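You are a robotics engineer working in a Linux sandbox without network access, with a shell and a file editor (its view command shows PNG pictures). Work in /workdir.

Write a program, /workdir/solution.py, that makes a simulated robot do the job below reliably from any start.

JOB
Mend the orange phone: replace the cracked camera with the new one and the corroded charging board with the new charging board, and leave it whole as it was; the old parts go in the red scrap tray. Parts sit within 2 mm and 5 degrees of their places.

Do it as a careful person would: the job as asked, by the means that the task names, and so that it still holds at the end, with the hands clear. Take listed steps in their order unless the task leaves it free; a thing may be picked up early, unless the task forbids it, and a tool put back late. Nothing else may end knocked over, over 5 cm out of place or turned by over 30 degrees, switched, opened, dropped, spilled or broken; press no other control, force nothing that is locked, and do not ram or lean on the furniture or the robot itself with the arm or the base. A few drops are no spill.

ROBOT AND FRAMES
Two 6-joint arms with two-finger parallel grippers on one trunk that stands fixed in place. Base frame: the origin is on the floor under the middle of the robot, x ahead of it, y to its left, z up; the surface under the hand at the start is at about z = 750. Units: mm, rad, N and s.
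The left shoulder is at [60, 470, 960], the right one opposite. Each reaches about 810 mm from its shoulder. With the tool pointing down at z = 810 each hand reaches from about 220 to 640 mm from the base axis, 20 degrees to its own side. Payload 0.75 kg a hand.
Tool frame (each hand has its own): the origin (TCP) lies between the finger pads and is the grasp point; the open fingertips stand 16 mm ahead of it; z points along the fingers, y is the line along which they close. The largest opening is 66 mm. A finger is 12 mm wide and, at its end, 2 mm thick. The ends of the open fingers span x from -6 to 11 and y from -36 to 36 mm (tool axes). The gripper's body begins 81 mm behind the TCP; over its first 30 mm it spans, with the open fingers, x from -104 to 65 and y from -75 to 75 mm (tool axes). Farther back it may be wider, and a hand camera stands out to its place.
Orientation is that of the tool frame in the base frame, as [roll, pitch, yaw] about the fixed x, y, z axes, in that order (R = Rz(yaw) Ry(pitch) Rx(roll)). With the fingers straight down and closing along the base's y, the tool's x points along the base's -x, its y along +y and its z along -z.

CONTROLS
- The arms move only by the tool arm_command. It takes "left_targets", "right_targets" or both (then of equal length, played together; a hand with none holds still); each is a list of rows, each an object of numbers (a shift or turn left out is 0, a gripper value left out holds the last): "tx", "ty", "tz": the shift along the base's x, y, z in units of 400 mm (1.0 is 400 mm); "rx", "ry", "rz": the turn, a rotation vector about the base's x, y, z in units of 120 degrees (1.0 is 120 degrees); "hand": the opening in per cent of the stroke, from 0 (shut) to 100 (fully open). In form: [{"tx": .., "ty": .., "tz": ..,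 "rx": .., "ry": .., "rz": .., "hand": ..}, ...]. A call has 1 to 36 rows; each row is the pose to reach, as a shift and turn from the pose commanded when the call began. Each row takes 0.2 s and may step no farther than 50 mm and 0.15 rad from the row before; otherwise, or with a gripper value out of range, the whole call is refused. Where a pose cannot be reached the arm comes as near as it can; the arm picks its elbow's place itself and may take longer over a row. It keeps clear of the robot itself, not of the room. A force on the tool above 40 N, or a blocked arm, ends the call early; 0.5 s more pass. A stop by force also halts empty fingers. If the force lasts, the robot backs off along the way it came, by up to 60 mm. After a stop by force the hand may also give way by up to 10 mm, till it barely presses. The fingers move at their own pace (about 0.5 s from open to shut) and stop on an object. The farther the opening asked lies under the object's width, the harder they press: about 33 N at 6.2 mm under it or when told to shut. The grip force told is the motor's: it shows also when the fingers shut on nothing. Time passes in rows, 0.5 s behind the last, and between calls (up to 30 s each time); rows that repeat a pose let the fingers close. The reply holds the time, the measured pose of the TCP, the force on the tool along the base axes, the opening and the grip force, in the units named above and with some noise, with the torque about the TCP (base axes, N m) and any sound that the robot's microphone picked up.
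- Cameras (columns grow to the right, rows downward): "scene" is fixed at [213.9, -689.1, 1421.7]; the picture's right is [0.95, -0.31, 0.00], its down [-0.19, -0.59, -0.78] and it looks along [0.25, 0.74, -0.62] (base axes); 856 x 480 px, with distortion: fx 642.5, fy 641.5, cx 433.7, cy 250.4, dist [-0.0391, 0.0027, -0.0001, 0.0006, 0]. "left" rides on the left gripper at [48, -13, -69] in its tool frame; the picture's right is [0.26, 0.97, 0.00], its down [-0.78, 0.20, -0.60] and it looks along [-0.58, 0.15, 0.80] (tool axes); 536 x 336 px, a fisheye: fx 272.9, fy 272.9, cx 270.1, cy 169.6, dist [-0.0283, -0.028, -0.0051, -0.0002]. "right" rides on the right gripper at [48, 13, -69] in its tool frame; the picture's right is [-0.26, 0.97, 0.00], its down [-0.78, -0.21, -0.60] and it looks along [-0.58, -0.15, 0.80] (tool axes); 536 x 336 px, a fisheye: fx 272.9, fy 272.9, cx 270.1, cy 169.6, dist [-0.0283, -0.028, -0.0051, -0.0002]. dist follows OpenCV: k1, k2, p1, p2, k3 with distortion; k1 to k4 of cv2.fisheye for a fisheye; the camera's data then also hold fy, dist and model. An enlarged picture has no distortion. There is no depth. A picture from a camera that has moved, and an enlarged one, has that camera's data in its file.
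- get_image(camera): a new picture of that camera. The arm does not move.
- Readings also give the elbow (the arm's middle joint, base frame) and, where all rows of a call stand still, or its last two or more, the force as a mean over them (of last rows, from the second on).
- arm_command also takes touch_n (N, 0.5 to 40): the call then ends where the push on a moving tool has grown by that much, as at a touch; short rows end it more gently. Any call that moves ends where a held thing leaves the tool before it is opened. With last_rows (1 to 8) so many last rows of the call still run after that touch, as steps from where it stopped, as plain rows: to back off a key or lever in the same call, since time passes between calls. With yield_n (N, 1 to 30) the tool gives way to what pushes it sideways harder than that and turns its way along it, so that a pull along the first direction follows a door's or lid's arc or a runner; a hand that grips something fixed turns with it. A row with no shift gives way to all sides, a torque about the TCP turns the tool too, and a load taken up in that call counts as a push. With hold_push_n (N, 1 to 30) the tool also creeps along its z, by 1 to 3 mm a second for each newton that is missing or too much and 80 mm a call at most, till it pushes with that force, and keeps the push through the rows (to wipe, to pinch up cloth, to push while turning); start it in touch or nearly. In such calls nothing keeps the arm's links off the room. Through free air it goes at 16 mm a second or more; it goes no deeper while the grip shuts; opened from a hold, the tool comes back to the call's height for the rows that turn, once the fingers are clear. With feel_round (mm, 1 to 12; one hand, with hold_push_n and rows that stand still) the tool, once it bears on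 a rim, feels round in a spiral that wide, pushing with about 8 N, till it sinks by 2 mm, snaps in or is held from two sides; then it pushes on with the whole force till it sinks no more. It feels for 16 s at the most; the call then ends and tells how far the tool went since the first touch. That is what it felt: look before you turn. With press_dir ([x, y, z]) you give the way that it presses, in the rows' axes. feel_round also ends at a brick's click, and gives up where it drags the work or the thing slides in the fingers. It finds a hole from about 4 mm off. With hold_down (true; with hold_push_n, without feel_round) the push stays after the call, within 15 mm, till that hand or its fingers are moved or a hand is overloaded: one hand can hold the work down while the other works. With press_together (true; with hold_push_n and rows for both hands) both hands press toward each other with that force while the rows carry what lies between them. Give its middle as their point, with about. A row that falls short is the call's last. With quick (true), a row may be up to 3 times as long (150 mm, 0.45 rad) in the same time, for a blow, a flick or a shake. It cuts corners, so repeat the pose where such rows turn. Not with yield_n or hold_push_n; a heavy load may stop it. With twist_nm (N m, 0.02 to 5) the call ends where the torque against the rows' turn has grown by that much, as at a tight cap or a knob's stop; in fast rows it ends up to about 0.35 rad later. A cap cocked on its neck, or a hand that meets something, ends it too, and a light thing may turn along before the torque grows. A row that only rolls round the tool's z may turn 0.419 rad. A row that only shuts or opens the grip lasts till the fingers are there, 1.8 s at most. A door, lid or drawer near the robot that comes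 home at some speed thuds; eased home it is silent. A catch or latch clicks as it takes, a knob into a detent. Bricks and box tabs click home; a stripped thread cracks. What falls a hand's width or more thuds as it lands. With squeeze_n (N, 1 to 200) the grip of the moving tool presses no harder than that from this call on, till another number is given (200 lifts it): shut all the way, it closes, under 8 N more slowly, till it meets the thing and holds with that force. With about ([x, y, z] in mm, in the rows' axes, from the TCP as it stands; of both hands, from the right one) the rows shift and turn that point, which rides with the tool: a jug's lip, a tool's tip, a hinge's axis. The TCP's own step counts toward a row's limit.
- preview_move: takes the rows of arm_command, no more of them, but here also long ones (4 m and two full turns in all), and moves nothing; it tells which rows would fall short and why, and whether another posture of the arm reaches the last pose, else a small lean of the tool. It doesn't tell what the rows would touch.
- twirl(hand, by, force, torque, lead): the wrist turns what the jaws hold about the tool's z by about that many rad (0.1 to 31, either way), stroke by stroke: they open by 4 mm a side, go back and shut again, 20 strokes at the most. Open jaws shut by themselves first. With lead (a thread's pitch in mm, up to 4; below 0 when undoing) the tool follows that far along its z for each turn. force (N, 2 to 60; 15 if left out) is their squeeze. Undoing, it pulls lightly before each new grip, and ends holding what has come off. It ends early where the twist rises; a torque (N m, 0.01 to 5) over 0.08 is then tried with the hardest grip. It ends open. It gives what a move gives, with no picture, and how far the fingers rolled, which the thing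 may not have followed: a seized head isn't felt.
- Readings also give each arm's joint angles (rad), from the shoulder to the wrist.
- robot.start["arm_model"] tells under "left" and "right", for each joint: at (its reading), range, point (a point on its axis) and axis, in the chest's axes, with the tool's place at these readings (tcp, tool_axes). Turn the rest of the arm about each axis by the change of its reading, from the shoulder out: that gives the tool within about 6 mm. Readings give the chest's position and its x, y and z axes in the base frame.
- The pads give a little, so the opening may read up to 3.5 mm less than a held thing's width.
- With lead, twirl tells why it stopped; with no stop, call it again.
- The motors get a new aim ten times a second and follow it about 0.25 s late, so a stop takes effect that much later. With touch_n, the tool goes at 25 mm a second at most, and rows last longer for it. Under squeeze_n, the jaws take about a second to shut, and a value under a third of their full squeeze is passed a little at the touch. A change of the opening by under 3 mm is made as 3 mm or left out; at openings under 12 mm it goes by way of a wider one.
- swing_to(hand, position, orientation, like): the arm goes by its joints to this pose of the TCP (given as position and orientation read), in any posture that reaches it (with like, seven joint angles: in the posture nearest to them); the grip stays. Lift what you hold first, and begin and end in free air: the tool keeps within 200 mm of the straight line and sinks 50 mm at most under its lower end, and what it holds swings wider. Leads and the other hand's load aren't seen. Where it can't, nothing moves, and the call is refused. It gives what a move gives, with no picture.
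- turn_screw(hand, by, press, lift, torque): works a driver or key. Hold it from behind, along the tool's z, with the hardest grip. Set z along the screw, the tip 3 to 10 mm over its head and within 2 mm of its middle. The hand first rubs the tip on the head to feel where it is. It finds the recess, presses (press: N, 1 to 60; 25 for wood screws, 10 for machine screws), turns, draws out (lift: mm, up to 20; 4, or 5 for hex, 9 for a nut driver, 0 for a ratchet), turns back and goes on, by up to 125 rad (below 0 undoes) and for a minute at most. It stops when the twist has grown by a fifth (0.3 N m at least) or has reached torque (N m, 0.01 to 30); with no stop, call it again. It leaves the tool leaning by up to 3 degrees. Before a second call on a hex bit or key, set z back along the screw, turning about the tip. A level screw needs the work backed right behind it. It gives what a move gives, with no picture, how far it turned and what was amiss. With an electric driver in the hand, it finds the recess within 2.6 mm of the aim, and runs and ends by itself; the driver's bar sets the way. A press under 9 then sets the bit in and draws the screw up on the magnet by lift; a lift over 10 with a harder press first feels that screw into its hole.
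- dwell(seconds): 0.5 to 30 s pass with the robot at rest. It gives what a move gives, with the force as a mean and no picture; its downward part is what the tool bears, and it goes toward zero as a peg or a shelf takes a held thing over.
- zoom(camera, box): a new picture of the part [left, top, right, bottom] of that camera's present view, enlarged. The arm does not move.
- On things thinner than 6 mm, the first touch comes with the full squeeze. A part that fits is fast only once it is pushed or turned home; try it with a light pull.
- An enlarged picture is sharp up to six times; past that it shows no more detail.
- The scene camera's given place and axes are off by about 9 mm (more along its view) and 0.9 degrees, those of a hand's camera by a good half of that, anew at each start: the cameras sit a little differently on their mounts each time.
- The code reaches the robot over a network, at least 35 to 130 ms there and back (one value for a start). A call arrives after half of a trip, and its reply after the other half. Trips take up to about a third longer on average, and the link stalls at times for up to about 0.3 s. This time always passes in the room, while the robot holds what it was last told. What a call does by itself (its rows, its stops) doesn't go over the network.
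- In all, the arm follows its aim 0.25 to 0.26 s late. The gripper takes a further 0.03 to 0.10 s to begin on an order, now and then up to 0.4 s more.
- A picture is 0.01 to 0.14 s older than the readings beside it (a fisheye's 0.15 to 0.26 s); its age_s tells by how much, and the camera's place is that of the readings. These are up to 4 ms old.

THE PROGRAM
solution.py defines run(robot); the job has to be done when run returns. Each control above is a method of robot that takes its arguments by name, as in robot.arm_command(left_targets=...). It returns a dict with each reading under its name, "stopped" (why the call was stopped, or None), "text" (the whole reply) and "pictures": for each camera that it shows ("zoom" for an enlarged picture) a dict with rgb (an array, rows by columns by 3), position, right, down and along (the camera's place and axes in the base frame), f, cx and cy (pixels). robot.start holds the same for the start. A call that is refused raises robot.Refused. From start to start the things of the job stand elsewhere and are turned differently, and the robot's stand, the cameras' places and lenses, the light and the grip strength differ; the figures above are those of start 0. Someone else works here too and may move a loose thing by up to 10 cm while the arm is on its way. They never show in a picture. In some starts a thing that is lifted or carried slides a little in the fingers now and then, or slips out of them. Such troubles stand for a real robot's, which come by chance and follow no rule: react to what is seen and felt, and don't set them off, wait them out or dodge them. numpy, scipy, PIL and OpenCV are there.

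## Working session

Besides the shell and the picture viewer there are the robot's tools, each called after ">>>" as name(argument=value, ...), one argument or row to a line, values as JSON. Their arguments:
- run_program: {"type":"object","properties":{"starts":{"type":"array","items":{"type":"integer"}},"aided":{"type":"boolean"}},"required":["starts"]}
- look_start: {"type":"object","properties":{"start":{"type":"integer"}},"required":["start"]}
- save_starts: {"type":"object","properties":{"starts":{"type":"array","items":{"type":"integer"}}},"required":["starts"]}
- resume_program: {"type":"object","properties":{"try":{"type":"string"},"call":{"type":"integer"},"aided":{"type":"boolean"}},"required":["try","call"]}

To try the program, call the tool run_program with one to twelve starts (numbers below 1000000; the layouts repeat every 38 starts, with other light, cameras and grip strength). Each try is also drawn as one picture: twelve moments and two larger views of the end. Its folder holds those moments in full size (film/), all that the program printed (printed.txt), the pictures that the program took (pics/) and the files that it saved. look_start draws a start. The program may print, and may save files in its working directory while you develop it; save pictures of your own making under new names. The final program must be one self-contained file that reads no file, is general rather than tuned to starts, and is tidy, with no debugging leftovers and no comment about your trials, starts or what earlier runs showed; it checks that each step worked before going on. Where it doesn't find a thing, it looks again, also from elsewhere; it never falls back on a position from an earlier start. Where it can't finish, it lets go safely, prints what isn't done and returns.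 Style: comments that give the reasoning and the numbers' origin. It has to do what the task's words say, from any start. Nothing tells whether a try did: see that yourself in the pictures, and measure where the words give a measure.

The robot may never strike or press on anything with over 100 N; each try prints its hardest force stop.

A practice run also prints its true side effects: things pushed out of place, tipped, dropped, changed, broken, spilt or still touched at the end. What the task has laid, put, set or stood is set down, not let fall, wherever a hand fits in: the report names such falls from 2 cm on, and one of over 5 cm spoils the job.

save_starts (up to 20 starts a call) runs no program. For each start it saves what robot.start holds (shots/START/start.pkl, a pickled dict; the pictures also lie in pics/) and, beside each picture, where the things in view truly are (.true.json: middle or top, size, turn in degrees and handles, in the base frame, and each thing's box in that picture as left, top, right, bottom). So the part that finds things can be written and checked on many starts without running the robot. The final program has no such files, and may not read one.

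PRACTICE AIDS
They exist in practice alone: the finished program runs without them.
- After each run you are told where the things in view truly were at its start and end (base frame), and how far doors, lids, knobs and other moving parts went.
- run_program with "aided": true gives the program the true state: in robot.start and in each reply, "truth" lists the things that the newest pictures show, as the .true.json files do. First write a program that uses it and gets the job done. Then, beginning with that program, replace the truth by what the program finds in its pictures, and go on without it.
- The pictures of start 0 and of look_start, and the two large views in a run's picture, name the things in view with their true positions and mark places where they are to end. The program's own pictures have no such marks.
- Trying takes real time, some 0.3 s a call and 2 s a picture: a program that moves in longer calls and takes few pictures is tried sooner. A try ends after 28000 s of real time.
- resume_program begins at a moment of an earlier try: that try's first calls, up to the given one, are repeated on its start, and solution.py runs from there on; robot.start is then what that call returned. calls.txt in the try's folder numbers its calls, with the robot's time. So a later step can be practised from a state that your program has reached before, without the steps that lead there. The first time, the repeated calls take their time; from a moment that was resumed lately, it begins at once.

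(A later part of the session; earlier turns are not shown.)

View /workdir/pics/t.png

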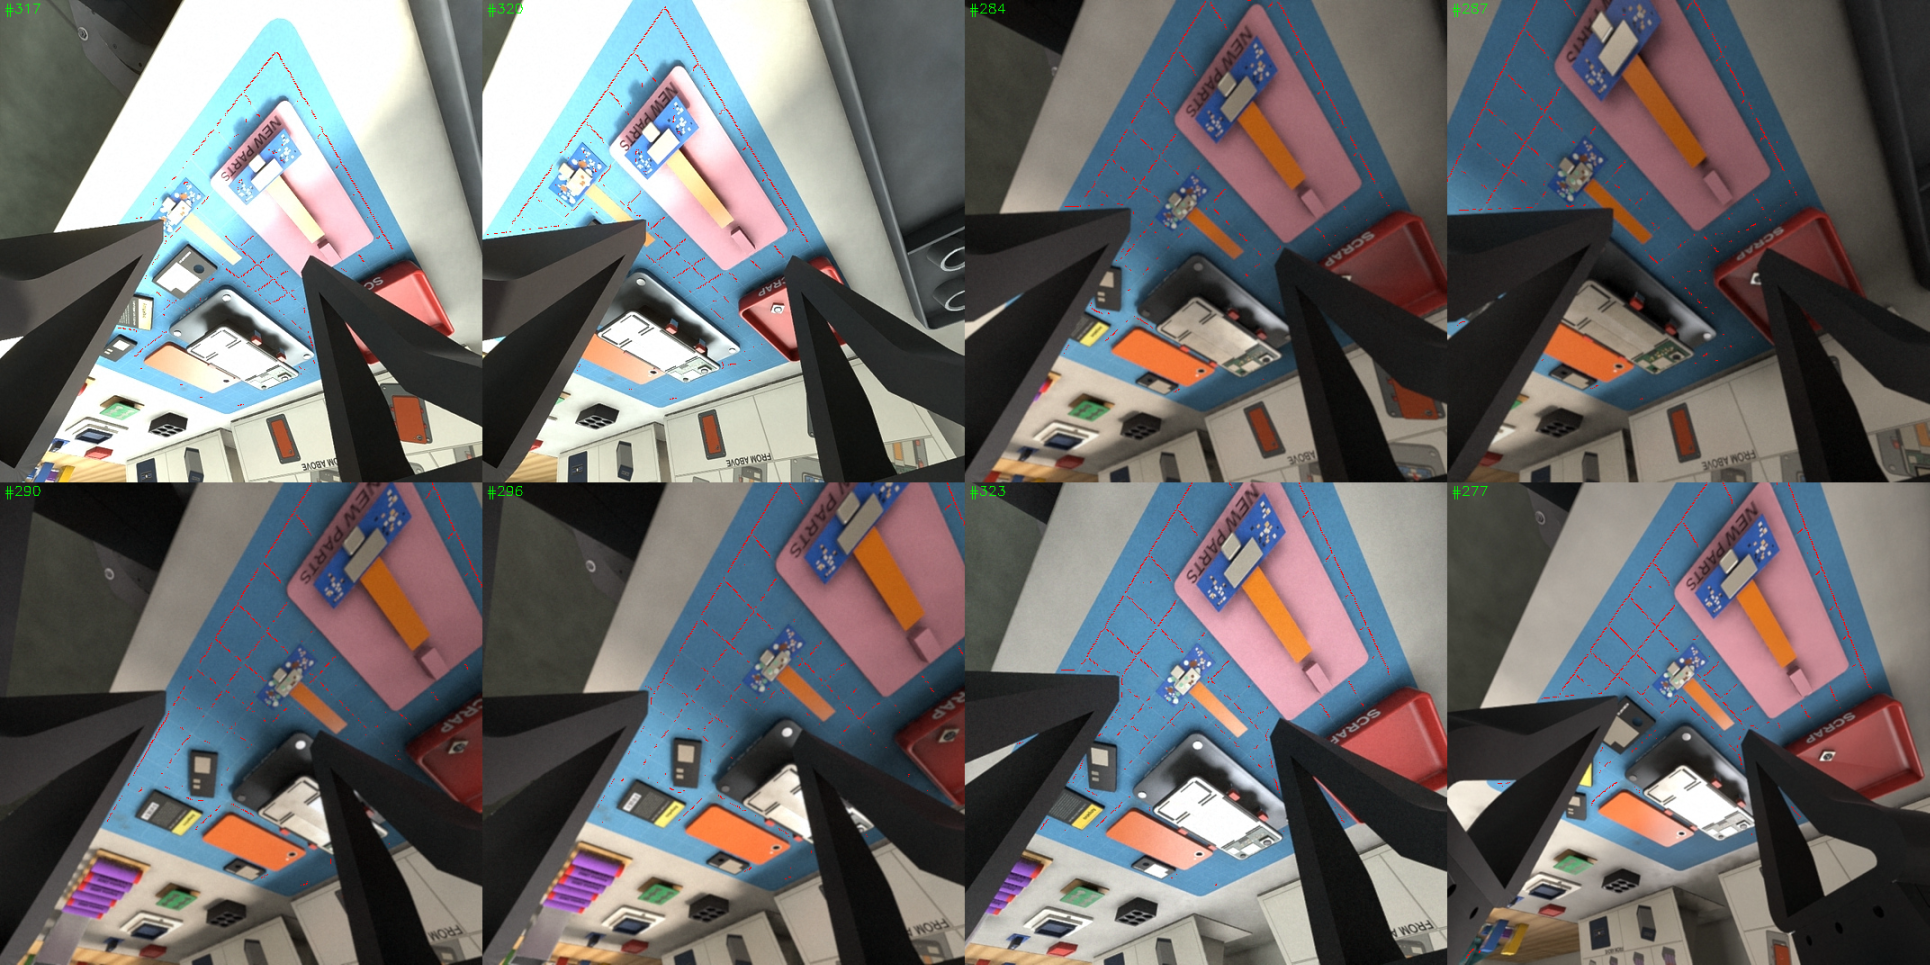

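```bash
cd /workdir && wc -l src/* dev/*.py && cat src/a_head.py src/d_arm.py
```

```text
    92 src/a_head.py
   257 src/c_vision.py
   214 src/c_wshapes.py
    91 src/c_xmodel.py
   265 src/d_arm.py
   130 src/e_hand.py
   612 src/f_job.py
    29 dev/an1.py
    96 dev/ba.py
    24 dev/ba2.py
    44 dev/base.py
    11 dev/build.py
    62 dev/common.py
    62 dev/common_old.py
     4 dev/ed.py
    55 dev/fingerba.py
    82 dev/harness.py
    69 dev/harness_old.py
    25 dev/kin.py
  1661 dev/lib.py
    11 dev/mont.py
    69 dev/off.py
    14 dev/plot.py
    33 dev/sag.py
    14 dev/spec.py
     8 dev/sum4.py
    12 dev/sum6.py
    17 dev/t.py
    85 dev/vis.py
    24 dev/x1.py
    16 dev/x2.py
    12 dev/x3.py
    44 dev/x4.py
    14 dev/x5.py
    54 dev/x6.py
  4312 total
"""Mend the orange phone."""
import copy

import cv2
import numpy as np
from scipy.optimize import least_squares
from scipy.spatial import ConvexHull
from scipy.spatial.transform import Rotation


class Mishap(Exception):
    """Something went wrong that a new attempt may put right."""


class Trouble(Exception):
    """A step did not work and could not be put right."""


# ---------------------------------------------------------------- poses

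inv = np.linalg.inv
norm = np.linalg.norm
DEG = np.pi / 180
DOWN = np.diag([-1.0, 1.0, -1.0])  # tool axes with the fingers straight down


def rot(vector):
    return cv2.Rodrigues(np.array(vector, float))[0]


def rotvec(matrix):
    return Rotation.from_matrix(matrix[:3, :3]).as_rotvec()


def pose(place=(0, 0, 0), axes=np.eye(3)):
    matrix = np.eye(4)
    matrix[:3, :3], matrix[:3, 3] = axes, place
    return matrix


def flat(x, y, z, yaw=0.0):
    return pose((x, y, z), rot((0, 0, yaw)))


def small(six):
    """The pose for a shift and a rotation vector."""
    return pose(six[:3], rot(six[3:]))


def six(matrix):
    return np.r_[matrix[:3, 3], rotvec(matrix)]


def gap(goal, now):
    """Shift and turn from one pose to another, in the axes that both are given in."""
    return np.r_[goal[:3, 3] - now[:3, 3], rotvec(goal[:3, :3] @ now[:3, :3].T)]


def shifted(start, by):
    """The pose moved by a shift (and a turn about its own origin)."""
    by = np.r_[by, 0, 0, 0][:6]
    return pose(start[:3, 3] + by[:3], rot(by[3:]) @ start[:3, :3])


def carry(matrix, points):
    return np.asarray(points, float) @ matrix[:3, :3].T + matrix[:3, 3]


def yaw_of(matrix):
    return np.arctan2(matrix[1, 0], matrix[0, 0])


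def heading_of(tools):
    """The way a hand's camera faces, which is the tool's -x."""
    return np.arctan2(-tools[..., 1, 0], -tools[..., 0, 0])


def tilt_of(matrix):
    return np.arccos(np.clip(matrix[2, 2], -1, 1))


def unit(vectors):
    return vectors / np.maximum(norm(vectors, axis=-1, keepdims=True), 1e-9)


def spread(mm, degrees):
    """Standard deviations of a pose: one or three values each for shift and turn."""
    return np.r_[np.broadcast_to(mm, 3), np.broadcast_to(degrees, 3) * DEG].astype(float)


def note(*what):  #DEV
    pass  #DEV


# ---------------------------------------------------------------- arm

JOINTS = [0, 1, 3, 4, 5, 6]  # of the seven readings; the third is no joint
STIFFNESS = np.array([45, 280, 240, 11, 39, 12]) * 1e3  # N mm / rad, from presses on the mat
# A joint moves only while its aim lies outside this band (rad) round it, measured by small steps.
BAND = np.array([4.8, 13.6, 6.7, 1.3, 1.8, 5.7]) * 1e-3
# The arm's weight shifts the bands' middles, by so much for each mm that the tool stands out from the joint.
SAG = np.array([0, 43.5, 30, 82, 88, 0]) * 1e-6
IDLE = np.array([1, 1, 1.5, 3, 1, 5]) * 1e-3  # rad, each worth about half a millimetre
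SCATTER = spread(0.5, 0.13)  # by this much the same move ends elsewhere each time
ROW = spread(45, 7.5)  # the longest step that is asked of one row
ELBOW_LEAST = 0.5  # rad; the elbow is straight at 0.2, and near that it answers poorly
WRIST = 200.0  # from the TCP back to the wrist
REACH = 590.0  # from shoulder to wrist; 599 at ELBOW_LEAST, and corrections need some room
TABLE = 750.0


class Arm:
    """One arm: its kinematics, what its pictures have taught about them, and exact moves.

    Poses are in the station's frame. The readings are some degrees off, which is modelled by
    offsets of the joints, the base and the hand; what is left at the last look is added as it is.
    """

    def __init__(self, robot, side, sounds):
        self.robot, self.side, self.sounds = robot, side, sounds
        model, chest = robot.start["arm_model"][side], np.array(robot.start["chest position"])
        self.zero = np.array(model["at"])[JOINTS]
        self.points = np.array(model["point"])[JOINTS] + chest
        self.axes = unit(np.array(model["axis"])[JOINTS])
        self.home = pose(model["tcp"] + chest, Rotation.from_matrix(np.transpose(model["tool_axes"])).as_matrix())
        self.read(robot.start)
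        self.aim = self.q.copy()
        self.bias = np.zeros(6)  # what SAG misses, learned on the way
        self.base = flat(0, 0, -TABLE)  # the base frame in the station's frame
        self.errors = np.zeros(18)
        self.rest = np.zeros(6)
        self.looks = []
        camera = View(robot.start["pictures"][side]).pose
        self.mount = inv(self.reading) @ camera

    # -- kinematics

    def forward(self, q):
        """The tool's pose in the base frame by the readings q, and its Jacobian."""
        motion, points, axes = np.eye(4), [], []
        for point, axis, angle in zip(self.points, self.axes, q - self.zero):
            points.append(carry(motion, point))
            axes.append(motion[:3, :3] @ axis)
            turn = rot(axis * angle)
            motion = motion @ pose(point - turn @ point, turn)
        tool = motion @ self.home
        return tool, np.vstack([np.cross(axes, tool[:3, 3] - np.array(points)).T, np.transpose(axes)])

    def modelled(self, q, errors):
        tool, jacobian = self.forward(q + errors[:6])
        base = small(errors[6:12]) @ self.base
        return base @ tool @ small(errors[12:]), np.kron(np.eye(2), base[:3, :3]) @ jacobian

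    def truly(self, q):
        tool, jacobian = self.modelled(q, self.errors)
        return shifted(tool, self.rest), jacobian

    @property
    def tool(self):
        return self.truly(self.q)[0]

    def solve(self, goal, q=None, model=None):
        """The readings at which the tool is at goal; None if the arm does not reach it."""
        q = np.array(self.q if q is None else q)
        if model is None:
            model, q[2] = self.truly, max(q[2], ELBOW_LEAST)
        scale = np.array([1, 1, 1, 200, 200, 200])
        for _ in range(40):
            tool, jacobian = model(q)
            miss, jacobian = gap(goal, tool) * scale, jacobian * scale[:, None]
            if norm(miss) < 0.01:
                return q
            step = np.linalg.solve(jacobian.T @ jacobian + np.eye(6), jacobian.T @ miss)
            q += step * min(1, 0.2 / abs(step).max())
        return None

    @property
    def shoulder(self):
        return carry(small(self.errors[6:12]) @ self.base, self.points[1]) + self.rest[:3]

    def strain(self, tools):
        """How awkward each of these poses is for the arm; infinite where it is out of bounds."""
        reach = tools[..., :3, :] @ inv(small(self.errors[12:])) @ (0, 0, -WRIST, 1) - self.shoulder
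        stretch, heading, lean = norm(reach, axis=-1), heading_of(tools), np.arccos(np.clip(-tools[..., 2, 2], -1, 1))
        skew = heading - np.arctan2(reach[..., 1], reach[..., 0]) / 2
        strain = (np.maximum(stretch - 565, 0) / 20) ** 2 + (lean / (14 * DEG)) ** 2 + (skew / (70 * DEG)) ** 2
        return np.where((stretch > 300) & (stretch < REACH) & (abs(heading) < 102 * DEG) & (lean < 32 * DEG), strain, np.inf)

    def learn(self, tool):
        """Take in that the tool is now seen to be at this pose."""
        fresh = all(abs(q - self.q).max() > 0.06 for q, _ in self.looks)
        if fresh:
            self.looks = self.looks[-24:] + [(self.q.copy(), tool)]
            expected = np.r_[np.array([2, 1, 1, 5, 3, 5]) * DEG, spread((15, 15, 5), (0.3, 0.3, 2)), spread(3, 1)]

            def misses(scaled):
                return np.concatenate([gap(seen, self.modelled(q, scaled * expected)[0]) / spread(0.5, 0.15)
                                       for q, seen in self.looks] + [scaled])
            self.errors = least_squares(misses, self.errors / expected, max_nfev=4).x * expected
        self.rest = gap(tool, self.modelled(self.q, self.errors)[0])

    # -- calls

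    def read(self, reply):
        side = self.side
        axes = Rotation.from_euler("xyz", reply[side + "_orientation"]).as_matrix()
        self.reading = pose(reply[side + "_position"], axes)
        # The pose is told ten times as finely as the angles, so they are worked back from it.
        rough = np.array(reply[side + "_joint angles"])[JOINTS]
        q = self.solve(self.reading, rough, self.forward)
        self.q = rough if q is None else q
        self.force = np.array(reply[side + "_wrist_force"])
        self.opening = reply[side + "_opening"]
        self.listen(reply)

    def listen(self, reply):
        for line in reply["text"].splitlines():
            if line.startswith("heard: "):
                self.sounds += line[len("heard: "):].split(", ")

    def call(self, control, **arguments):
        try:
            reply = control(**arguments)
        except self.robot.Refused as refusal:
            raise Mishap(f"the {self.side} arm refused a move: {refusal}") from None
        self.read(reply)
        return reply

    def swing(self, goal):
        """Go to a pose of the base frame by the joints, after which the aim is known exactly."""
        angles = Rotation.from_matrix(goal[:3, :3]).as_euler("xyz")
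        self.call(self.robot.swing_to, hand=self.side, position=goal[:3, 3].tolist(), orientation=angles.tolist())
        aim = self.solve(goal, self.q, self.forward)
        self.aim = self.q.copy() if aim is None else aim

    def reset(self):
        """Learn the aim anew where the arm stands; a stop leaves it in doubt."""
        self.swing(self.forward(self.q + self.lead(0))[0])

    def send(self, aims, opening=None):
        """Play a row for each of these aims (joint angles), and more where they lie far apart."""
        steps = []
        for start, end in zip([self.aim] + aims, aims):
            change = gap(self.forward(end)[0], self.forward(start)[0]) / ROW
            count = 1 + int(max(norm(change[:3]), norm(change[3:])))
            steps += [start + (end - start) * k / count for k in range(1, count + 1)]
        for first in range(0, len(steps), 36):
            start, rows = self.forward(self.aim)[0], []
            for aim in steps[first:first + 36]:
                change = gap(self.forward(aim)[0], start) / spread(400, 120)
                rows.append(dict(zip(("tx", "ty", "tz", "rx", "ry", "rz"), change.tolist())))
                if opening is not None:
                    rows[-1]["hand"] = float(np.clip(100 * opening / STROKE, 0, 100))
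            reply = self.call(self.robot.arm_command, **{self.side + "_targets": rows})
            self.aim = aim
            if reply["stopped"] or "out of reach" in reply["text"]:
                self.aim = self.q + np.clip(0, self.lead(-1), self.lead(1))
                raise Mishap(reply["stopped"] or "a row fell short")

    def fingers(self, opening):
        """Open or shut the fingers with the arm at ease, so that the jolt does not move it."""
        self.send([self.q + self.lead(0)] * 3, opening)

    # -- exact moves

    def lead(self, way, q=None):
        """How far the aims must lie from the joints for these to move this way (-1, 0 or 1 each)."""
        return SAG * self.forward(self.q if q is None else q)[1][2] + self.bias + way * BAND

    def follow(self, path, opening=None, free=True, least=IDLE):
        """Go along these readings, with each joint's aim leading it by its friction band.

        A joint that has less than the least to go is left where it sticks, or keeps its lead.
        """
        last = ([self.q] + path)[-2]
        path = np.array([self.q, *path[:-1], *(path[-1] + share * (last - path[-1]) for share in (0.35, 0.12, 0))])  # ease in
        way, turned, aims = np.zeros(6), path[0], []
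        for k in range(1, len(path)):
            ahead = path[k:] - path[k - 1]
            beyond = abs(ahead) > least
            onward = np.where(beyond.any(0), np.sign(ahead[beyond.argmax(0), range(6)]), way)
            way, turned = onward, np.where(onward == way, turned, path[k - 1])
            if not aims:
                aims.append(path[0] + self.lead(way))  # take up the slack first, so that the path is straight
            aims.append(path[k] + self.lead(way, path[k]))
        self.send(aims + [aims[-1]], opening)
        if free:  # from the joints that have surely moved; slowly, since one move is mostly scatter
            self.bias += 0.06 * (path[-1] - self.q) * (abs(path[-1] - turned) > 0.006)
        note("follow", self.side, path[0], path[-1], self.q, way, turned, free, len(path), np.r_[self.bias, BAND], self.forward(self.q)[1][2])  #DEV

    def path(self, goals, pace):
        path, now, q = [], self.tool, self.q
        for goal in goals:
            change = gap(goal, now)
            count = int(np.ceil(max(norm(change[:3]) / pace, norm(change[3:]) / 0.08, 1)))
            for k in range(1, count + 1):
                q = self.solve(shifted(now, change * k / count), q)
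                if q is None or q[2] < ELBOW_LEAST - 0.15:
                    raise Mishap("a place is out of the arm's reach")
                path.append(q)
            now = goal
        return path

    def move(self, *goals, pace=25.0, opening=None, free=True):
        """Go along straight lines through these poses, pace mm a row."""
        self.follow(self.path(goals, pace), opening, free)

    def slant(self):
        """The way the tool goes, for each mm of height, when the shoulder alone turns."""
        way = self.truly(self.q)[1][:, 1]
        return way / way[2]

    def settle(self, goal, within, tries, slanted=False, free=True):
        """Nudge the joints till the tool is within these bounds (mm, rad) of the goal.

        Every joint that is moved misses a little, so as few as will do are moved. With slanted,
        what counts sideways is how far the tool is from the shoulder's arc through the goal.
        """
        measure = np.eye(6)
        measure[:2, 2] = -self.slant()[:2] * slanted
        measure /= within[:, None]
        for attempt in range(tries + 1):
            tool, jacobian = self.truly(self.q)
            miss, jacobian = measure @ gap(goal, tool), measure @ jacobian
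            if abs(miss).max() < 1 or attempt == tries:
                note("settle", attempt, miss * within)  #DEV
                return abs(miss).max() < 1
            scatter = inv(self.forward(self.q)[1]) * SCATTER
            options = []
            for pattern in range(1, 64):
                chosen = [j for j in range(6) if pattern >> j & 1]
                step = np.zeros(6)
                step[chosen] = np.linalg.lstsq(jacobian[:, chosen], miss, rcond=None)[0]
                cost = norm(miss - jacobian @ step) ** 2 + norm(jacobian[:, chosen] @ scatter[chosen]) ** 2
                options.append((cost, pattern, step))
            self.follow([self.q + min(options)[2]], free=free, least=1e-4)

    def sink(self, depth):
        """Go down by the shoulder alone: the other joints stick, so the tool cannot stray sideways."""
        turn = -np.eye(6)[1] * depth / self.truly(self.q)[1][2, 1]
        self.follow([self.q + share * turn for share in (0.35, 0.7, 1)], free=False, least=1e-4)

    def bear(self, forces):
        """Push straight down with the fingertips, harder step by step (N), till a snap is heard.

        The joints' known stiffness gives the force far better than the readings do.
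        """
        q, snaps = self.q, self.sounds.count("snap")
        tool, jacobian = self.truly(q)
        give = jacobian.T @ np.r_[0, 0, -1, np.cross(tool[:3, :3] @ TIPS, (0, 0, -1))] / STIFFNESS
        for force in forces:
            aim = q + force * give + self.lead(np.clip(force * give / BAND, -1, 1))
            self.send([(self.aim + aim) / 2] + [aim] * 3)
            note("bear", force, gap(self.tool, tool)[:3], self.force)  #DEV
            if self.sounds.count("snap") > snaps:
                return
        self.send([(self.aim + self.q + self.lead(0)) / 2] + [self.q + self.lead(0)] * 2)
```

```bash
cd /workdir && cat src/e_hand.py
```

```text
# ---------------------------------------------------------------- looking with a hand

# Boxes of the hand camera's picture; the fingertips are near column 268, row 105.
WIDE, MIDDLE = [70, 20, 470, 280], [120, 10, 420, 200]
SWING_HEIGHT = 125.0  # a swing may dip by 50 mm, and the fingertips must still clear the phone


def facing(heading, lean=0.0):
    """The tool's axes with the fingers down, or leaning so that they point a little ahead."""
    return rot((0, 0, heading)) @ rot((0, -lean, 0)) @ DOWN


class Hand(Arm):
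    """An arm that tells from its camera where its tool truly is."""

    def __init__(self, robot, side, sounds):
        super().__init__(robot, side, sounds)
        picture = robot.start["pictures"][side]
        self.centre, self.f, self.size = (picture["cx"], picture["cy"]), picture["f"], np.array(picture["rgb"].shape[1::-1])
        self.sign = 1 if side == "left" else -1
        self.looked = None  # the tool's pose at the last look
        self.calibrated = False

    def view(self, box):
        reply = self.robot.zoom(camera=self.side, box=box)
        self.listen(reply)
        view = View(reply["pictures"]["zoom"])
        self.attach([view])
        return view

    def attach(self, views):
        for view in views:
            view.pose, view.fingers = self.tool @ self.mount, (finger_shape(self.opening), self.tool)

    def box(self, point, radius):
        """The part of the fisheye's picture that shows this much round a point."""
        ray = carry(inv(self.tool @ self.mount), point)
        half = np.clip(self.f * radius / norm(ray), 90, 150) * np.array([1, 0.7])
        middle = np.clip(self.centre + self.f * unit(ray[:2]) * np.arccos(unit(ray)[2]), half, self.size - half)
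        return [int(v) for v in np.r_[middle - half, middle + half]]

    def park(self):
        """Rise clear of the bench and go to the robot's side, out of the other arm's way."""
        if self.tool[2, 3] < SWING_HEIGHT:
            self.move(shifted(self.tool, (0, 0, SWING_HEIGHT - self.tool[2, 3])))
        self.swing(pose((300, 300 * self.sign, 1050), DOWN))

    def enter(self, point):
        """Swing in over the bench and come down to where the grid round this point shows well."""
        high, low = self.gaze(point, SWING_HEIGHT, 0), self.gaze(point, 80, 0)
        q = None if high is None or low is None else self.solve(high)
        if q is None:
            raise Mishap("a place is out of the arm's reach")
        self.swing(self.forward(q)[0])
        self.move(low)
        self.looked = None
        if not self.calibrated:
            self.calibrate()

    def calibrate(self):
        """Find where the camera sits on the hand from the outline of the fingers."""
        corner = pose(self.mount[:3, 3])
        ahead = inv(self.mount) @ corner
        sightings = []
        for opening in (40, STROKE):
            self.fingers(opening)
            for box in (WIDE, MIDDLE):
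                sightings.append((self.view(box), ahead, finger_edges(self.opening).moved(inv(corner))))
        found, share, error = fit_edges(sightings, spread((6, 4, 5), 0.5))
        note("mount", inv(ahead @ found @ inv(corner))[:3, 3], six(found)[3:] / DEG, share, error[:3], error[3:] / DEG)  #DEV
        if share < 0.7:
            raise Mishap("the fingers do not stand out from what is behind them")
        self.mount, self.calibrated = inv(ahead @ found @ inv(corner)), True

    def align(self, views, tool, edges, scene, sigma, search=True):
        """Fit the tool's pose, from a guess, to these edges: the pose and the share of them seen."""
        self.rest = gap(tool, self.modelled(self.q, self.errors)[0])
        self.attach(views)
        sightings = [(view, inv(self.mount), seen_edges(view, scene + [view.fingers], edges).moved(inv(tool))) for view in views]
        found, share, _ = fit_edges(sightings, sigma, search=search)
        return tool @ inv(found), share * min(1, sum(len(s[2]) for s in sightings) / 60)

    def locate(self, fixed, scene, boxes):
        """Look, and correct the tool's pose by the mat's grid and the things that stand fast.

        After a long way, or where that fails, the grid alone tells the pose up to whole squares,
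        and the things tell which square it is.
        """
        views, guess = [self.view(box) for box in boxes], self.tool
        things = Edges.join(shape.edges.moved(place) for shape, place in fixed)
        edges = Edges.join([things, grid_edges(guess[:2, 3], 70 + guess[2, 3])])
        way = np.inf if self.looked is None else norm(gap(guess, self.looked) / spread(50, 15))
        tool, share = self.align(views, guess, edges, scene, spread(1, 0.35) * min(1 + way, 4.5)) if self.looks else (guess, 0)
        camera = pose_over_grid(views[0], guess @ self.mount) if share < 0.55 else None
        if camera is not None:
            tool = camera @ inv(self.mount)
            tool[:2, 3] += GRID * np.round((guess[:2, 3] - tool[:2, 3]) / GRID)
            squares = [(x, y, 0) for x in (0, -GRID, GRID) for y in (0, -GRID, GRID)]
            shares = [self.align(views, shifted(tool, by), things, scene, spread(0.7, 0.2), False)[1] for by in squares]
            note("squares", np.array(shares))  #DEV
            tool = shifted(tool, squares[np.argmax(shares) if max(shares) > 0.55 else 0])
        if camera is not None or norm(tool[:3, 3] - guess[:3, 3]) > 0.7:
            tool, share = self.align(views, tool, edges, scene, spread(1, 0.35), False)
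        note("located", self.side, tool[:3, 3], gap(tool, guess)[:3], gap(tool, guess)[3:] / DEG, round(share, 2))  #DEV
        if share < 0.45:
            self.rest = gap(guess, self.modelled(self.q, self.errors)[0])
            raise Mishap("the mat's grid is not to be seen")
        self.learn(tool)
        self.looked = tool
        self.attach(views)
        for view in views:  #DEV
            note("view", view, self.tool, self.opening)  #DEV
        return views

    def gaze(self, point, height, turn):
        """A pose, the fingertips at this height, from which the point shows between the fingers.

        The hand faces the point from the shoulder's side, or from this far round it.
        """
        toward = point - self.shoulder
        axes = facing(np.arctan2(toward[1], toward[0]) + turn)
        camera = self.mount[:3, 3]
        drop = height - point[2] + TIP - camera[2]
        for slope in np.arange(0.6, 1.5, 0.1):  # ahead over down; the tips themselves are at 0.5
            tool = pose(point - axes @ (camera + drop * np.array([-slope, -camera[1] / 85, 1])), axes)
            if np.isfinite(self.strain(tool)):
                return tool
        return None
```

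```bash
cd /workdir && sed -n 1,330p src/f_job.py
```

```text
# ---------------------------------------------------------------- the parts and how they are held

class Grip:
    """A way to hold a part: the frame between the fingertips and the tool's pose, in the part's frame."""

    def __init__(self, frame, width, lean, cost):
        self.frame, self.width, self.cost = frame, width, cost
        self.opening = min(STROKE, width + 7)
        # A leaning fingertip holds near its lower corner, and that corner must not go any deeper.
        axes = facing(0, lean)
        touch = axes @ (TIPS + (0.14 * lean / DEG, 0, 0))
        self.tool = frame @ pose((-touch[0], 0, -(axes @ (TIPS + (5, 0, 0)))[2]), axes)


class Part:
    """A thing of the job and where it was last seen."""

    def __init__(self, name, shape, sides=(), least=0.65):
        """Each of the sides to hold it by is (x, y, z, yaw, width, cost). Least is the share of edges that shows it."""
        self.name, self.shape, self.least = name, shape, least
        self.grips = [Grip(flat(x, y, z, (yaw + flip) * DEG), width, lean * DEG, cost)
                      for x, y, z, yaw, width, cost in sides for flip in (0, 180) for lean in (0, 6, 12, 18, 24)]
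        self.place = None
        self.sure = False  # it has been measured where it lies

    @property
    def middle(self):
        return carry(self.place, self.shape.foot)


# The tips go to about 2 mm over a part's underside, so they stay clear of what it lies on. The
# first sides are those that leave room in the phone; the others serve where these are blocked.
BACK_SIDES = [(0, 0, 35.3, 0, 64, 0), (-25, 0, 35.3, 0, 64, 4), (25, 0, 35.3, 0, 64, 4)]
BATTERY_SIDES = [(-5, 0, 35, 0, 54, 0), (-22, 0, 35, 0, 54, 4), (12, 0, 35, 0, 54, 4), (-5, 0, 35, 90, 62, 5)]
SPEAKER_SIDES = [(-50.7, 0, 35, 0, 58, 0), *((-50.7, y, 35, 90, 26, 4 + abs(y) / 10) for y in (0, -18, 18))]
COVER_SIDES = [(46, 0, 35, 0, 58, 0), *((46, y, 35, 90, 36, 4 + abs(y) / 10) for y in (0, -18, 18))]
CAMERA_SIDES = [(51, 17, 34.4, 0, 12, 0), (51, 17, 34.4, 90, 12, 1)]
BOARD_SIDES = [(-48, 0, 34.4, 0, 20, 0)]  # by its steel can


# ---------------------------------------------------------------- the job

ASIDE, BETWEEN, SCRAP, SEAT = "aside", "down on the way", "in the scrap tray", "in the phone"
TRAY_FLOOR, PAD, PEDESTAL = 4.0, 2.4, 11.0  # heights; the new parts wait on pedestals on a pad
LEVELS = (0.0, PAD, PEDESTAL)
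LEVEL, ANY_TILT = [(0, 0, 0)], [(0, 0, 0)] + [tuple(0.4 * rot((0, 0, k * np.pi / 4))[0]) for k in range(8)]
NEAR = spread((0.8, 0.6, 1.5), (0.8, 0.8, 0.5))
ROUND = spread((1.6, 1.6, 0.8), 1.5)  # of the fingers round a part, whose sides are 3 mm high
FINE = spread((0.3, 0.3, 0.9), (0.5, 0.5, 0.25))  # a seat draws a part in from 1.4 mm and 1 degree
BENCH = ((450, -120), (450, 30), (450, -270), (330, -120), (330, 100), (330, -330), (570, -150))  # places to look at
RELAY = 5.0  # what it is worth, in an arm's strain, not to set a part down on the way


class Job:
    def __init__(self, robot):
        self.robot = robot
        self.sounds = []  # a part "snap"s as it clicks in and "pop"s as it comes out
        self.unexplained = 0  # pops that no pressing has undone
        self.hands = Hand(robot, "right", self.sounds), Hand(robot, "left", self.sounds)
        self.hand = None  # the one at work; the other is parked
        self.back = Part("phone back", BACK, BACK_SIDES)
        self.battery = Part("battery", BATTERY, BATTERY_SIDES, 0.55)
        self.speaker = Part("speaker housing", SPEAKER, SPEAKER_SIDES, 0.55)
        self.cover = Part("mainboard cover", COVER, COVER_SIDES, 0.55)
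        self.old_camera = Part("cracked camera", CAMERA, CAMERA_SIDES, 0.55)
        self.new_camera = Part("new camera", CAMERA, CAMERA_SIDES)
        self.old_board = Part("corroded charging board", BOARD, BOARD_SIDES, 0.42)
        self.new_board = Part("new charging board", BOARD, BOARD_SIDES, 0.55)
        self.tray = Part("scrap tray", TRAY)
        self.inside = [self.battery, self.speaker, self.cover, self.old_camera, self.old_board]
        self.parts = [self.back, *self.inside, self.new_camera, self.new_board, self.tray]
        self.phone = None  # the pose of the phone, and so of every part that sits in it
        self.load = self.grip = self.hold = None  # the part in the hand, and its pose in the tool's frame
        self.mat = np.zeros((600, 600), bool)  # where bare mat has been seen, in squares of 2 mm

    # -- looking

    def scene(self, without=None):
        """The models of all that is known, as (shape, pose)."""
        if self.load:
            self.load.place = self.hand.tool @ self.hold
        things = [(part.shape, part.place) for part in self.parts if part.place is not None and part is not without]
        return things + [(shape, self.phone) for shape in (HOLDER, CHASSIS) if self.phone is not None]

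    def look(self, point=None, radius=0.0):
        """Take a wide picture, and a closer one of what lies round a point, and locate the hand by them."""
        boxes = [WIDE] if point is None else [WIDE, self.hand.box(point, radius + 10)]
        scene = self.scene()
        views = self.hand.locate([thing for thing in scene if thing[1] is self.phone], scene, boxes)
        colours, points, valid = views[0].from_above(views[0].pose[:2, 3], (260, 260), 0, 2)
        self.mat[self.squares(points[valid & is_mat(colours)])] = True
        return views

    @staticmethod
    def squares(points):
        return tuple(np.moveaxis(np.clip((points[..., :2] + (200, 600)) / 2, 0, 599).astype(int), -1, 0))

    def use(self, hand):
        """Bring this hand over the mat, after parking the other."""
        if hand is self.hand:
            return
        if self.hand:
            self.hand.park()
            if not hand.looks:  # both arms stand on one base
                hand.errors[6:12] = self.hand.errors[6:12]
        self.hand = hand
        middle = np.array(BENCH[0] + (0,)) if self.phone is None else self.phone[:3, 3]
        for x, y in ((-80, 50), (-20, 80), (-120, 0), (-120, 100), (-80, -80), (0, 200), (-120, -200)):
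            try:
                hand.enter(middle + (x, y * hand.sign, 0))
                self.look()
                return
            except Mishap as mishap:
                print(f"Looking from elsewhere: {mishap}")
        raise Trouble(f"the {hand.side} hand does not find the mat")

    def watch(self, point, radius, height, turn):
        """Look at a point from this height and side, with either hand. No views if that fails."""
        for hand in sorted(self.hands, key=lambda hand: hand is not self.hand):
            if hand.gaze(point, height, turn * DEG) is not None:
                self.use(hand)
                tool = hand.gaze(point, height, turn * DEG)
                try:
                    if tool is not None:
                        self.travel(tool, STROKE)
                        return self.look(point, radius)
                except Mishap as mishap:
                    print(f"Looking from elsewhere: {mishap}")
                    break
        return []

    def spot(self, part, views, middle, radius, tilts=LEVEL):
        """The places, best first, at which these pictures seem to show the part."""
        shape, scene = part.shape, self.scene(part)
        twins = [other.middle for other in self.parts if other.shape is shape and other is not part and other.place is not None]
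        raised = BACK.foot[2] if self.phone is None else PEDESTAL if part.place is None and part.grips else 0.0
        sigma = spread((2.5, 2.5, 0.5), (0.5, 0.5, 3 + 50 / shape.radius)) + spread((0, 0, 2), (5, 5, 0)) * (tilts is ANY_TILT)

        def plausible(view, place):
            if part is self.tray:  # its outline alone is too like the pad's
                return is_red(view.sample(view.pixels(carry(inv(view.pose) @ place, 0.7 * shape.sole))[None])).mean() > 0.3
            return all(norm((carry(place, shape.foot) - twin)[:2]) > 9 for twin in twins)

        found = []
        for view in views:
            places = likely_places(view, shape, middle, radius, Relief(scene, middle), tilts, raised)
            for score, place in [p for p in places if plausible(view, p[1])][:5]:
                place, share = measure(views, scene, shape, place, sigma)
                note("spot", part, place, share, score)  #DEV
                if share > part.least - 0.05 and score > 0.35:
                    found.append((score + share, place))
        return [place for _, place in sorted(found, key=lambda f: -f[0])]

    def inspect(self, part, place):
        """Measure a part from two sides, which also gives its height. True if it is there."""
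        shape, views = part.shape, []
        middle = carry(place, shape.foot)
        for turn in (-25, 25, 0, -50):
            if len(views) < 2:
                views += self.watch(middle, shape.radius + 10, max(middle[2] + 25, 50, 1.2 * shape.radius), turn)[-1:]
        if not views:
            return False
        scene = self.scene(part)
        guesses = [place] + self.spot(part, views[:1], middle, 25)[:2]
        sight = middle - views[0].pose[:3, 3]
        guesses += [shifted(guess, sight * (level - carry(guess, shape.foot)[2]) / sight[2])
                    for guess in guesses[1:2] for level in (0, PEDESTAL) if part.grips and middle[2] < 15]
        sigma = spread(2, (4, 4, 3 + 30 / shape.radius))
        place, share = max((measure(views, scene, shape, guess, sigma) for guess in guesses), key=lambda m: m[1])
        note("inspected", part, place, share)  #DEV
        # Nearly level and nearly at the height of something to lie on means that it lies on that.
        middle = carry(place, shape.foot)
        levels = (0,) if part is self.tray else (*LEVELS, Relief(scene, middle)(middle))
        level = min(levels, key=lambda level: abs(level - middle[2]))
        if part is self.tray or abs(level - middle[2]) < 1.4 and tilt_of(place) < 1.3 / shape.radius and level < 20:
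            place = flat(*middle[:2], level, yaw_of(place)) @ pose(-shape.foot)
            place, share = measure(views, scene, shape, place, spread((1, 1, 0.01), (0.01, 0.01, 2)))
        if shape is CAMERA:  # it looks the same from all four sides, so it has turned least
            quarters = np.round((yaw_of(self.phone if part.place is None else part.place) - yaw_of(place)) / (np.pi / 2))
            place = place @ flat(*shape.foot, quarters * np.pi / 2) @ pose(-shape.foot)
        if share >= part.least:
            part.place, part.sure = place, True
        return part.sure

    def search(self, parts, lookouts, tilts=LEVEL):
        """Look round these points, each from a given side, till all the parts are found."""
        for point, turn in lookouts:
            if all(part.sure for part in parts):
                return
            views = self.watch(point, 100, 100, turn)
            for part in parts:
                if not part.sure:
                    any(self.inspect(part, place) for place in self.spot(part, views, point, 130, tilts)[:2])

    def find(self, part):
        """Find a part that is not where it was: it may have fallen, or have been moved by 10 cm."""
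        if not self.inspect(part, part.place):
            middle = part.middle * (1, 1, 0)
            self.search([part], [(middle, 0), (middle, -45), (middle, 45)])
            ways = ((0, 0, -20), (-60, 0, 0), (0, -70, -40), (0, 70, 0), (50, 0, 30), (0, 0, -90))
            self.search([part], [(middle + (x, y, 0), turn) for x, y, turn in ways], ANY_TILT)
        if not part.sure:
            raise Trouble(f"the {part.name} is nowhere to be seen")

    def survey(self):
        """Find the phone, and everything else that the job needs before it is opened."""
        self.hands[1].park()
        self.use(self.hands[0])
        self.search([self.back], [(np.array([x, y, 0.0]), 0) for x, y in BENCH])
        if not self.back.sure:
            raise Trouble("the phone is nowhere to be seen")
        # It is clamped level, at the height of its holder.
        place = flat(*self.back.middle[:2], 0, yaw_of(self.back.place))
        views = []
        for x, turn in ((-20, -60), (20, 0), (0, -30)):
            views += self.watch(carry(place, (x, 0, BACK.top)), BACK.radius, 65, turn)
        self.phone, share = measure(views, [], BACK, place, spread((1, 1, 0.001), (0.001, 0.001, 1)))
        note("phone", self.phone, share)  #DEV
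        for part in [self.back, *self.inside]:
            part.place, part.sure = self.phone, True
        wanted = [self.new_camera, self.new_board, self.tray]
        around = ((-60, 140), (60, 140), (-150, 60), (-60, -140), (60, -140), (-150, -60), (-130, 200), (30, 220))
        self.search(wanted, [(self.phone[:3, 3] + (x, y, 0), turn) for turn in (0, -35) for x, y in around])
        for part in wanted:
            if not part.sure:
                raise Trouble(f"the {part.name} is nowhere to be seen")

    def see(self, part, views=None, mm=2.5):
        """Measure a part again where it lies; it has not changed its height."""
        views = views or self.look(part.middle, part.shape.radius)
        sigma = spread((mm, mm, 0.05), (0.05, 0.05, mm * (0.6 + 12 / part.shape.radius)))
        place, share = measure(views, self.scene(part), part.shape, part.place, sigma)
        note("see", part, place, share)  #DEV
        if share >= part.least and not (part.place is self.phone and self.at_home(part, place)):
            part.place = place
        elif share < part.least and part.place is not self.phone:  # in the phone, glare on its steel can hide a part
            part.sure = False
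            raise Mishap(f"the {part.name} is not where it was")

    def at_home(self, part, place, mm=0.8):
        """Whether this pose is the part's own in the phone, as far as pictures can tell."""
        foot = pose(part.shape.foot)
        miss = gap(place @ foot, self.phone @ foot)
        return norm(miss[:3]) < mm and norm(miss[3:]) * part.shape.radius < mm

    def see_load(self, sigma=spread((0.4, 0.05, 0.25), (0.2, 0.3, 0.05))):
        """Measure how the part sits in the fingers, for it may have slid or turned between them.

        Their faces keep it centred and square, so it is free only in their plane.
        """
        part, hand, frame = self.load, self.hand, self.grip.frame
        if abs(hand.opening + 1.1 - self.grip.width) > 2:  # the pads give by 1.1 mm
            raise Mishap(f"the fingers have lost the {part.name}")
        views = self.look(carry(hand.tool, TIPS), part.shape.radius)
        scene = self.scene(part)
        place, share = measure(views, scene, part.shape, part.place, sigma, frame)
        if share < 0.85:
            slid = measure(views, scene, part.shape, part.place, spread((3, 0.05, 1.5), (1, 7, 0.05)), frame)
            if slid[1] > share + 0.12:
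                place, share = slid
        note("load", part, place, share, six(inv(part.place @ frame) @ place @ frame))  #DEV
        if share > 0.4:
            self.hold = inv(hand.tool) @ place
        return views

    # -- planning

    def spots(self, part, where):
        """The poses in which the part could be put there, and what each costs."""
        shape = part.shape
        if where == SEAT:
            return self.phone[None], np.zeros(1)
        if where == SCRAP:
            middle, steps, margins, turns = self.tray.middle + (0, 0, TRAY_FLOOR), np.arange(-55, 56, 5), (3, 6), 24
        else:
            middle, steps, margins, turns = self.phone[:3, 3], np.arange(-255, 256, 15), (7, 15), 12
        feet = np.stack(np.meshgrid(steps, steps, [0]), -1).reshape(-1, 3) + middle
        yaws = yaw_of(self.phone) + np.linspace(0, 2 * np.pi, turns, endpoint=False)
        places = np.repeat([flat(0, 0, 0, yaw) @ pose(-shape.foot) for yaw in yaws], len(feet), 0)
        feet = np.tile(feet, (turns, 1))
        places[:, :3, 3] += feet
        sole = np.vstack([(shape.sole - shape.foot) * size + shape.foot for size in (1, 0.7, 0.35)])
        points = np.einsum("kij,nj->kni", places[:, :3, :3], sole) + places[:, None, :3, 3]
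        free, roomy = ((abs(Relief(self.scene(part), middle, margin)(points) - middle[2]) < 1).all(1) for margin in margins)
        if where == SCRAP:
            return places[free], (norm(feet - middle, axis=1) / 60 + 1.5 * ~roomy)[free]
        # Bare mat, and not beyond the phone, where the hand would come near the leaflet.
        bare = cv2.morphologyEx(self.mat.astype(np.uint8), cv2.MORPH_CLOSE, np.ones((4, 4), np.uint8))
        bare = cv2.erode(bare, np.ones((9, 9), np.uint8))
        free &= bare[self.squares(points)].all(1) & (feet[:, 0] < middle[0] + 50)
        cost = norm(feet - part.middle, axis=1) / 100 + 2 * ~roomy
        if where == ASIDE:  # what both hands reach is kept free for passing parts on
            cost += np.clip(720 - np.max([norm((feet - hand.shoulder)[:, :2], axis=1) for hand in self.hands], 0), 0, None) / 30
        return places[free], cost[free]

    def costs(self, part, hand, grips, places):
        """For each grip and each pose of the part: the arm's strain, and how tight it is for the fingers."""
        exact, roomy = (Relief(self.scene(part), part.middle, margin) for margin in (0, 4))
        costs = []
        for grip in grips:
            tools = places @ grip.tool
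            cost = hand.strain(tools)
            within = np.isfinite(cost)
            points = np.einsum("kij,nj->kni", tools[within, :3, :3], hand_points(grip.opening)) + tools[within, None, :3, 3]
            cost[within] += np.where(exact.gap(points) < 0, np.inf, np.clip(-roomy.gap(points), 0, 4) / 2)
            costs.append(cost + grip.cost / 2)
        return np.array(costs)

    def plan(self, part, where):
        """Choose hand, grip and goal. Where no one grip will do, the goal is a stop on the mat."""
        def table(places):
            return np.array([self.costs(part, hand, part.grips, places) for hand in self.hands])

        start = table(part.place[None]) + np.array([hand is not self.hand for hand in self.hands])[:, None, None]
        goals, liking = self.spots(part, where)
        end = table(goals) + liking
        total = start + end
        if where != ASIDE and total.size and not total.min() < RELAY + start.min() + end.min():
            stops, liking = self.spots(part, BETWEEN)
            stop = table(stops)
            onward = (stop + end.min(2, keepdims=True)).min((0, 1)) + liking + RELAY
            if stops.size and not total.min() < (start + stop + onward).min():
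                goals, total, where = stops, start + stop + onward, BETWEEN
        if not total.size or np.isinf(total.min()):
            raise Trouble(f"there is no way to get hold of the {part.name} and put it {where}")
        hand, grip, goal = np.unravel_index(total.argmin(), total.shape)
        note("plan", part, where, self.hands[hand].side, part.grips[grip], goals[goal], total.min())  #DEV
        return self.hands[hand], part.grips[grip], goals[goal], where
```

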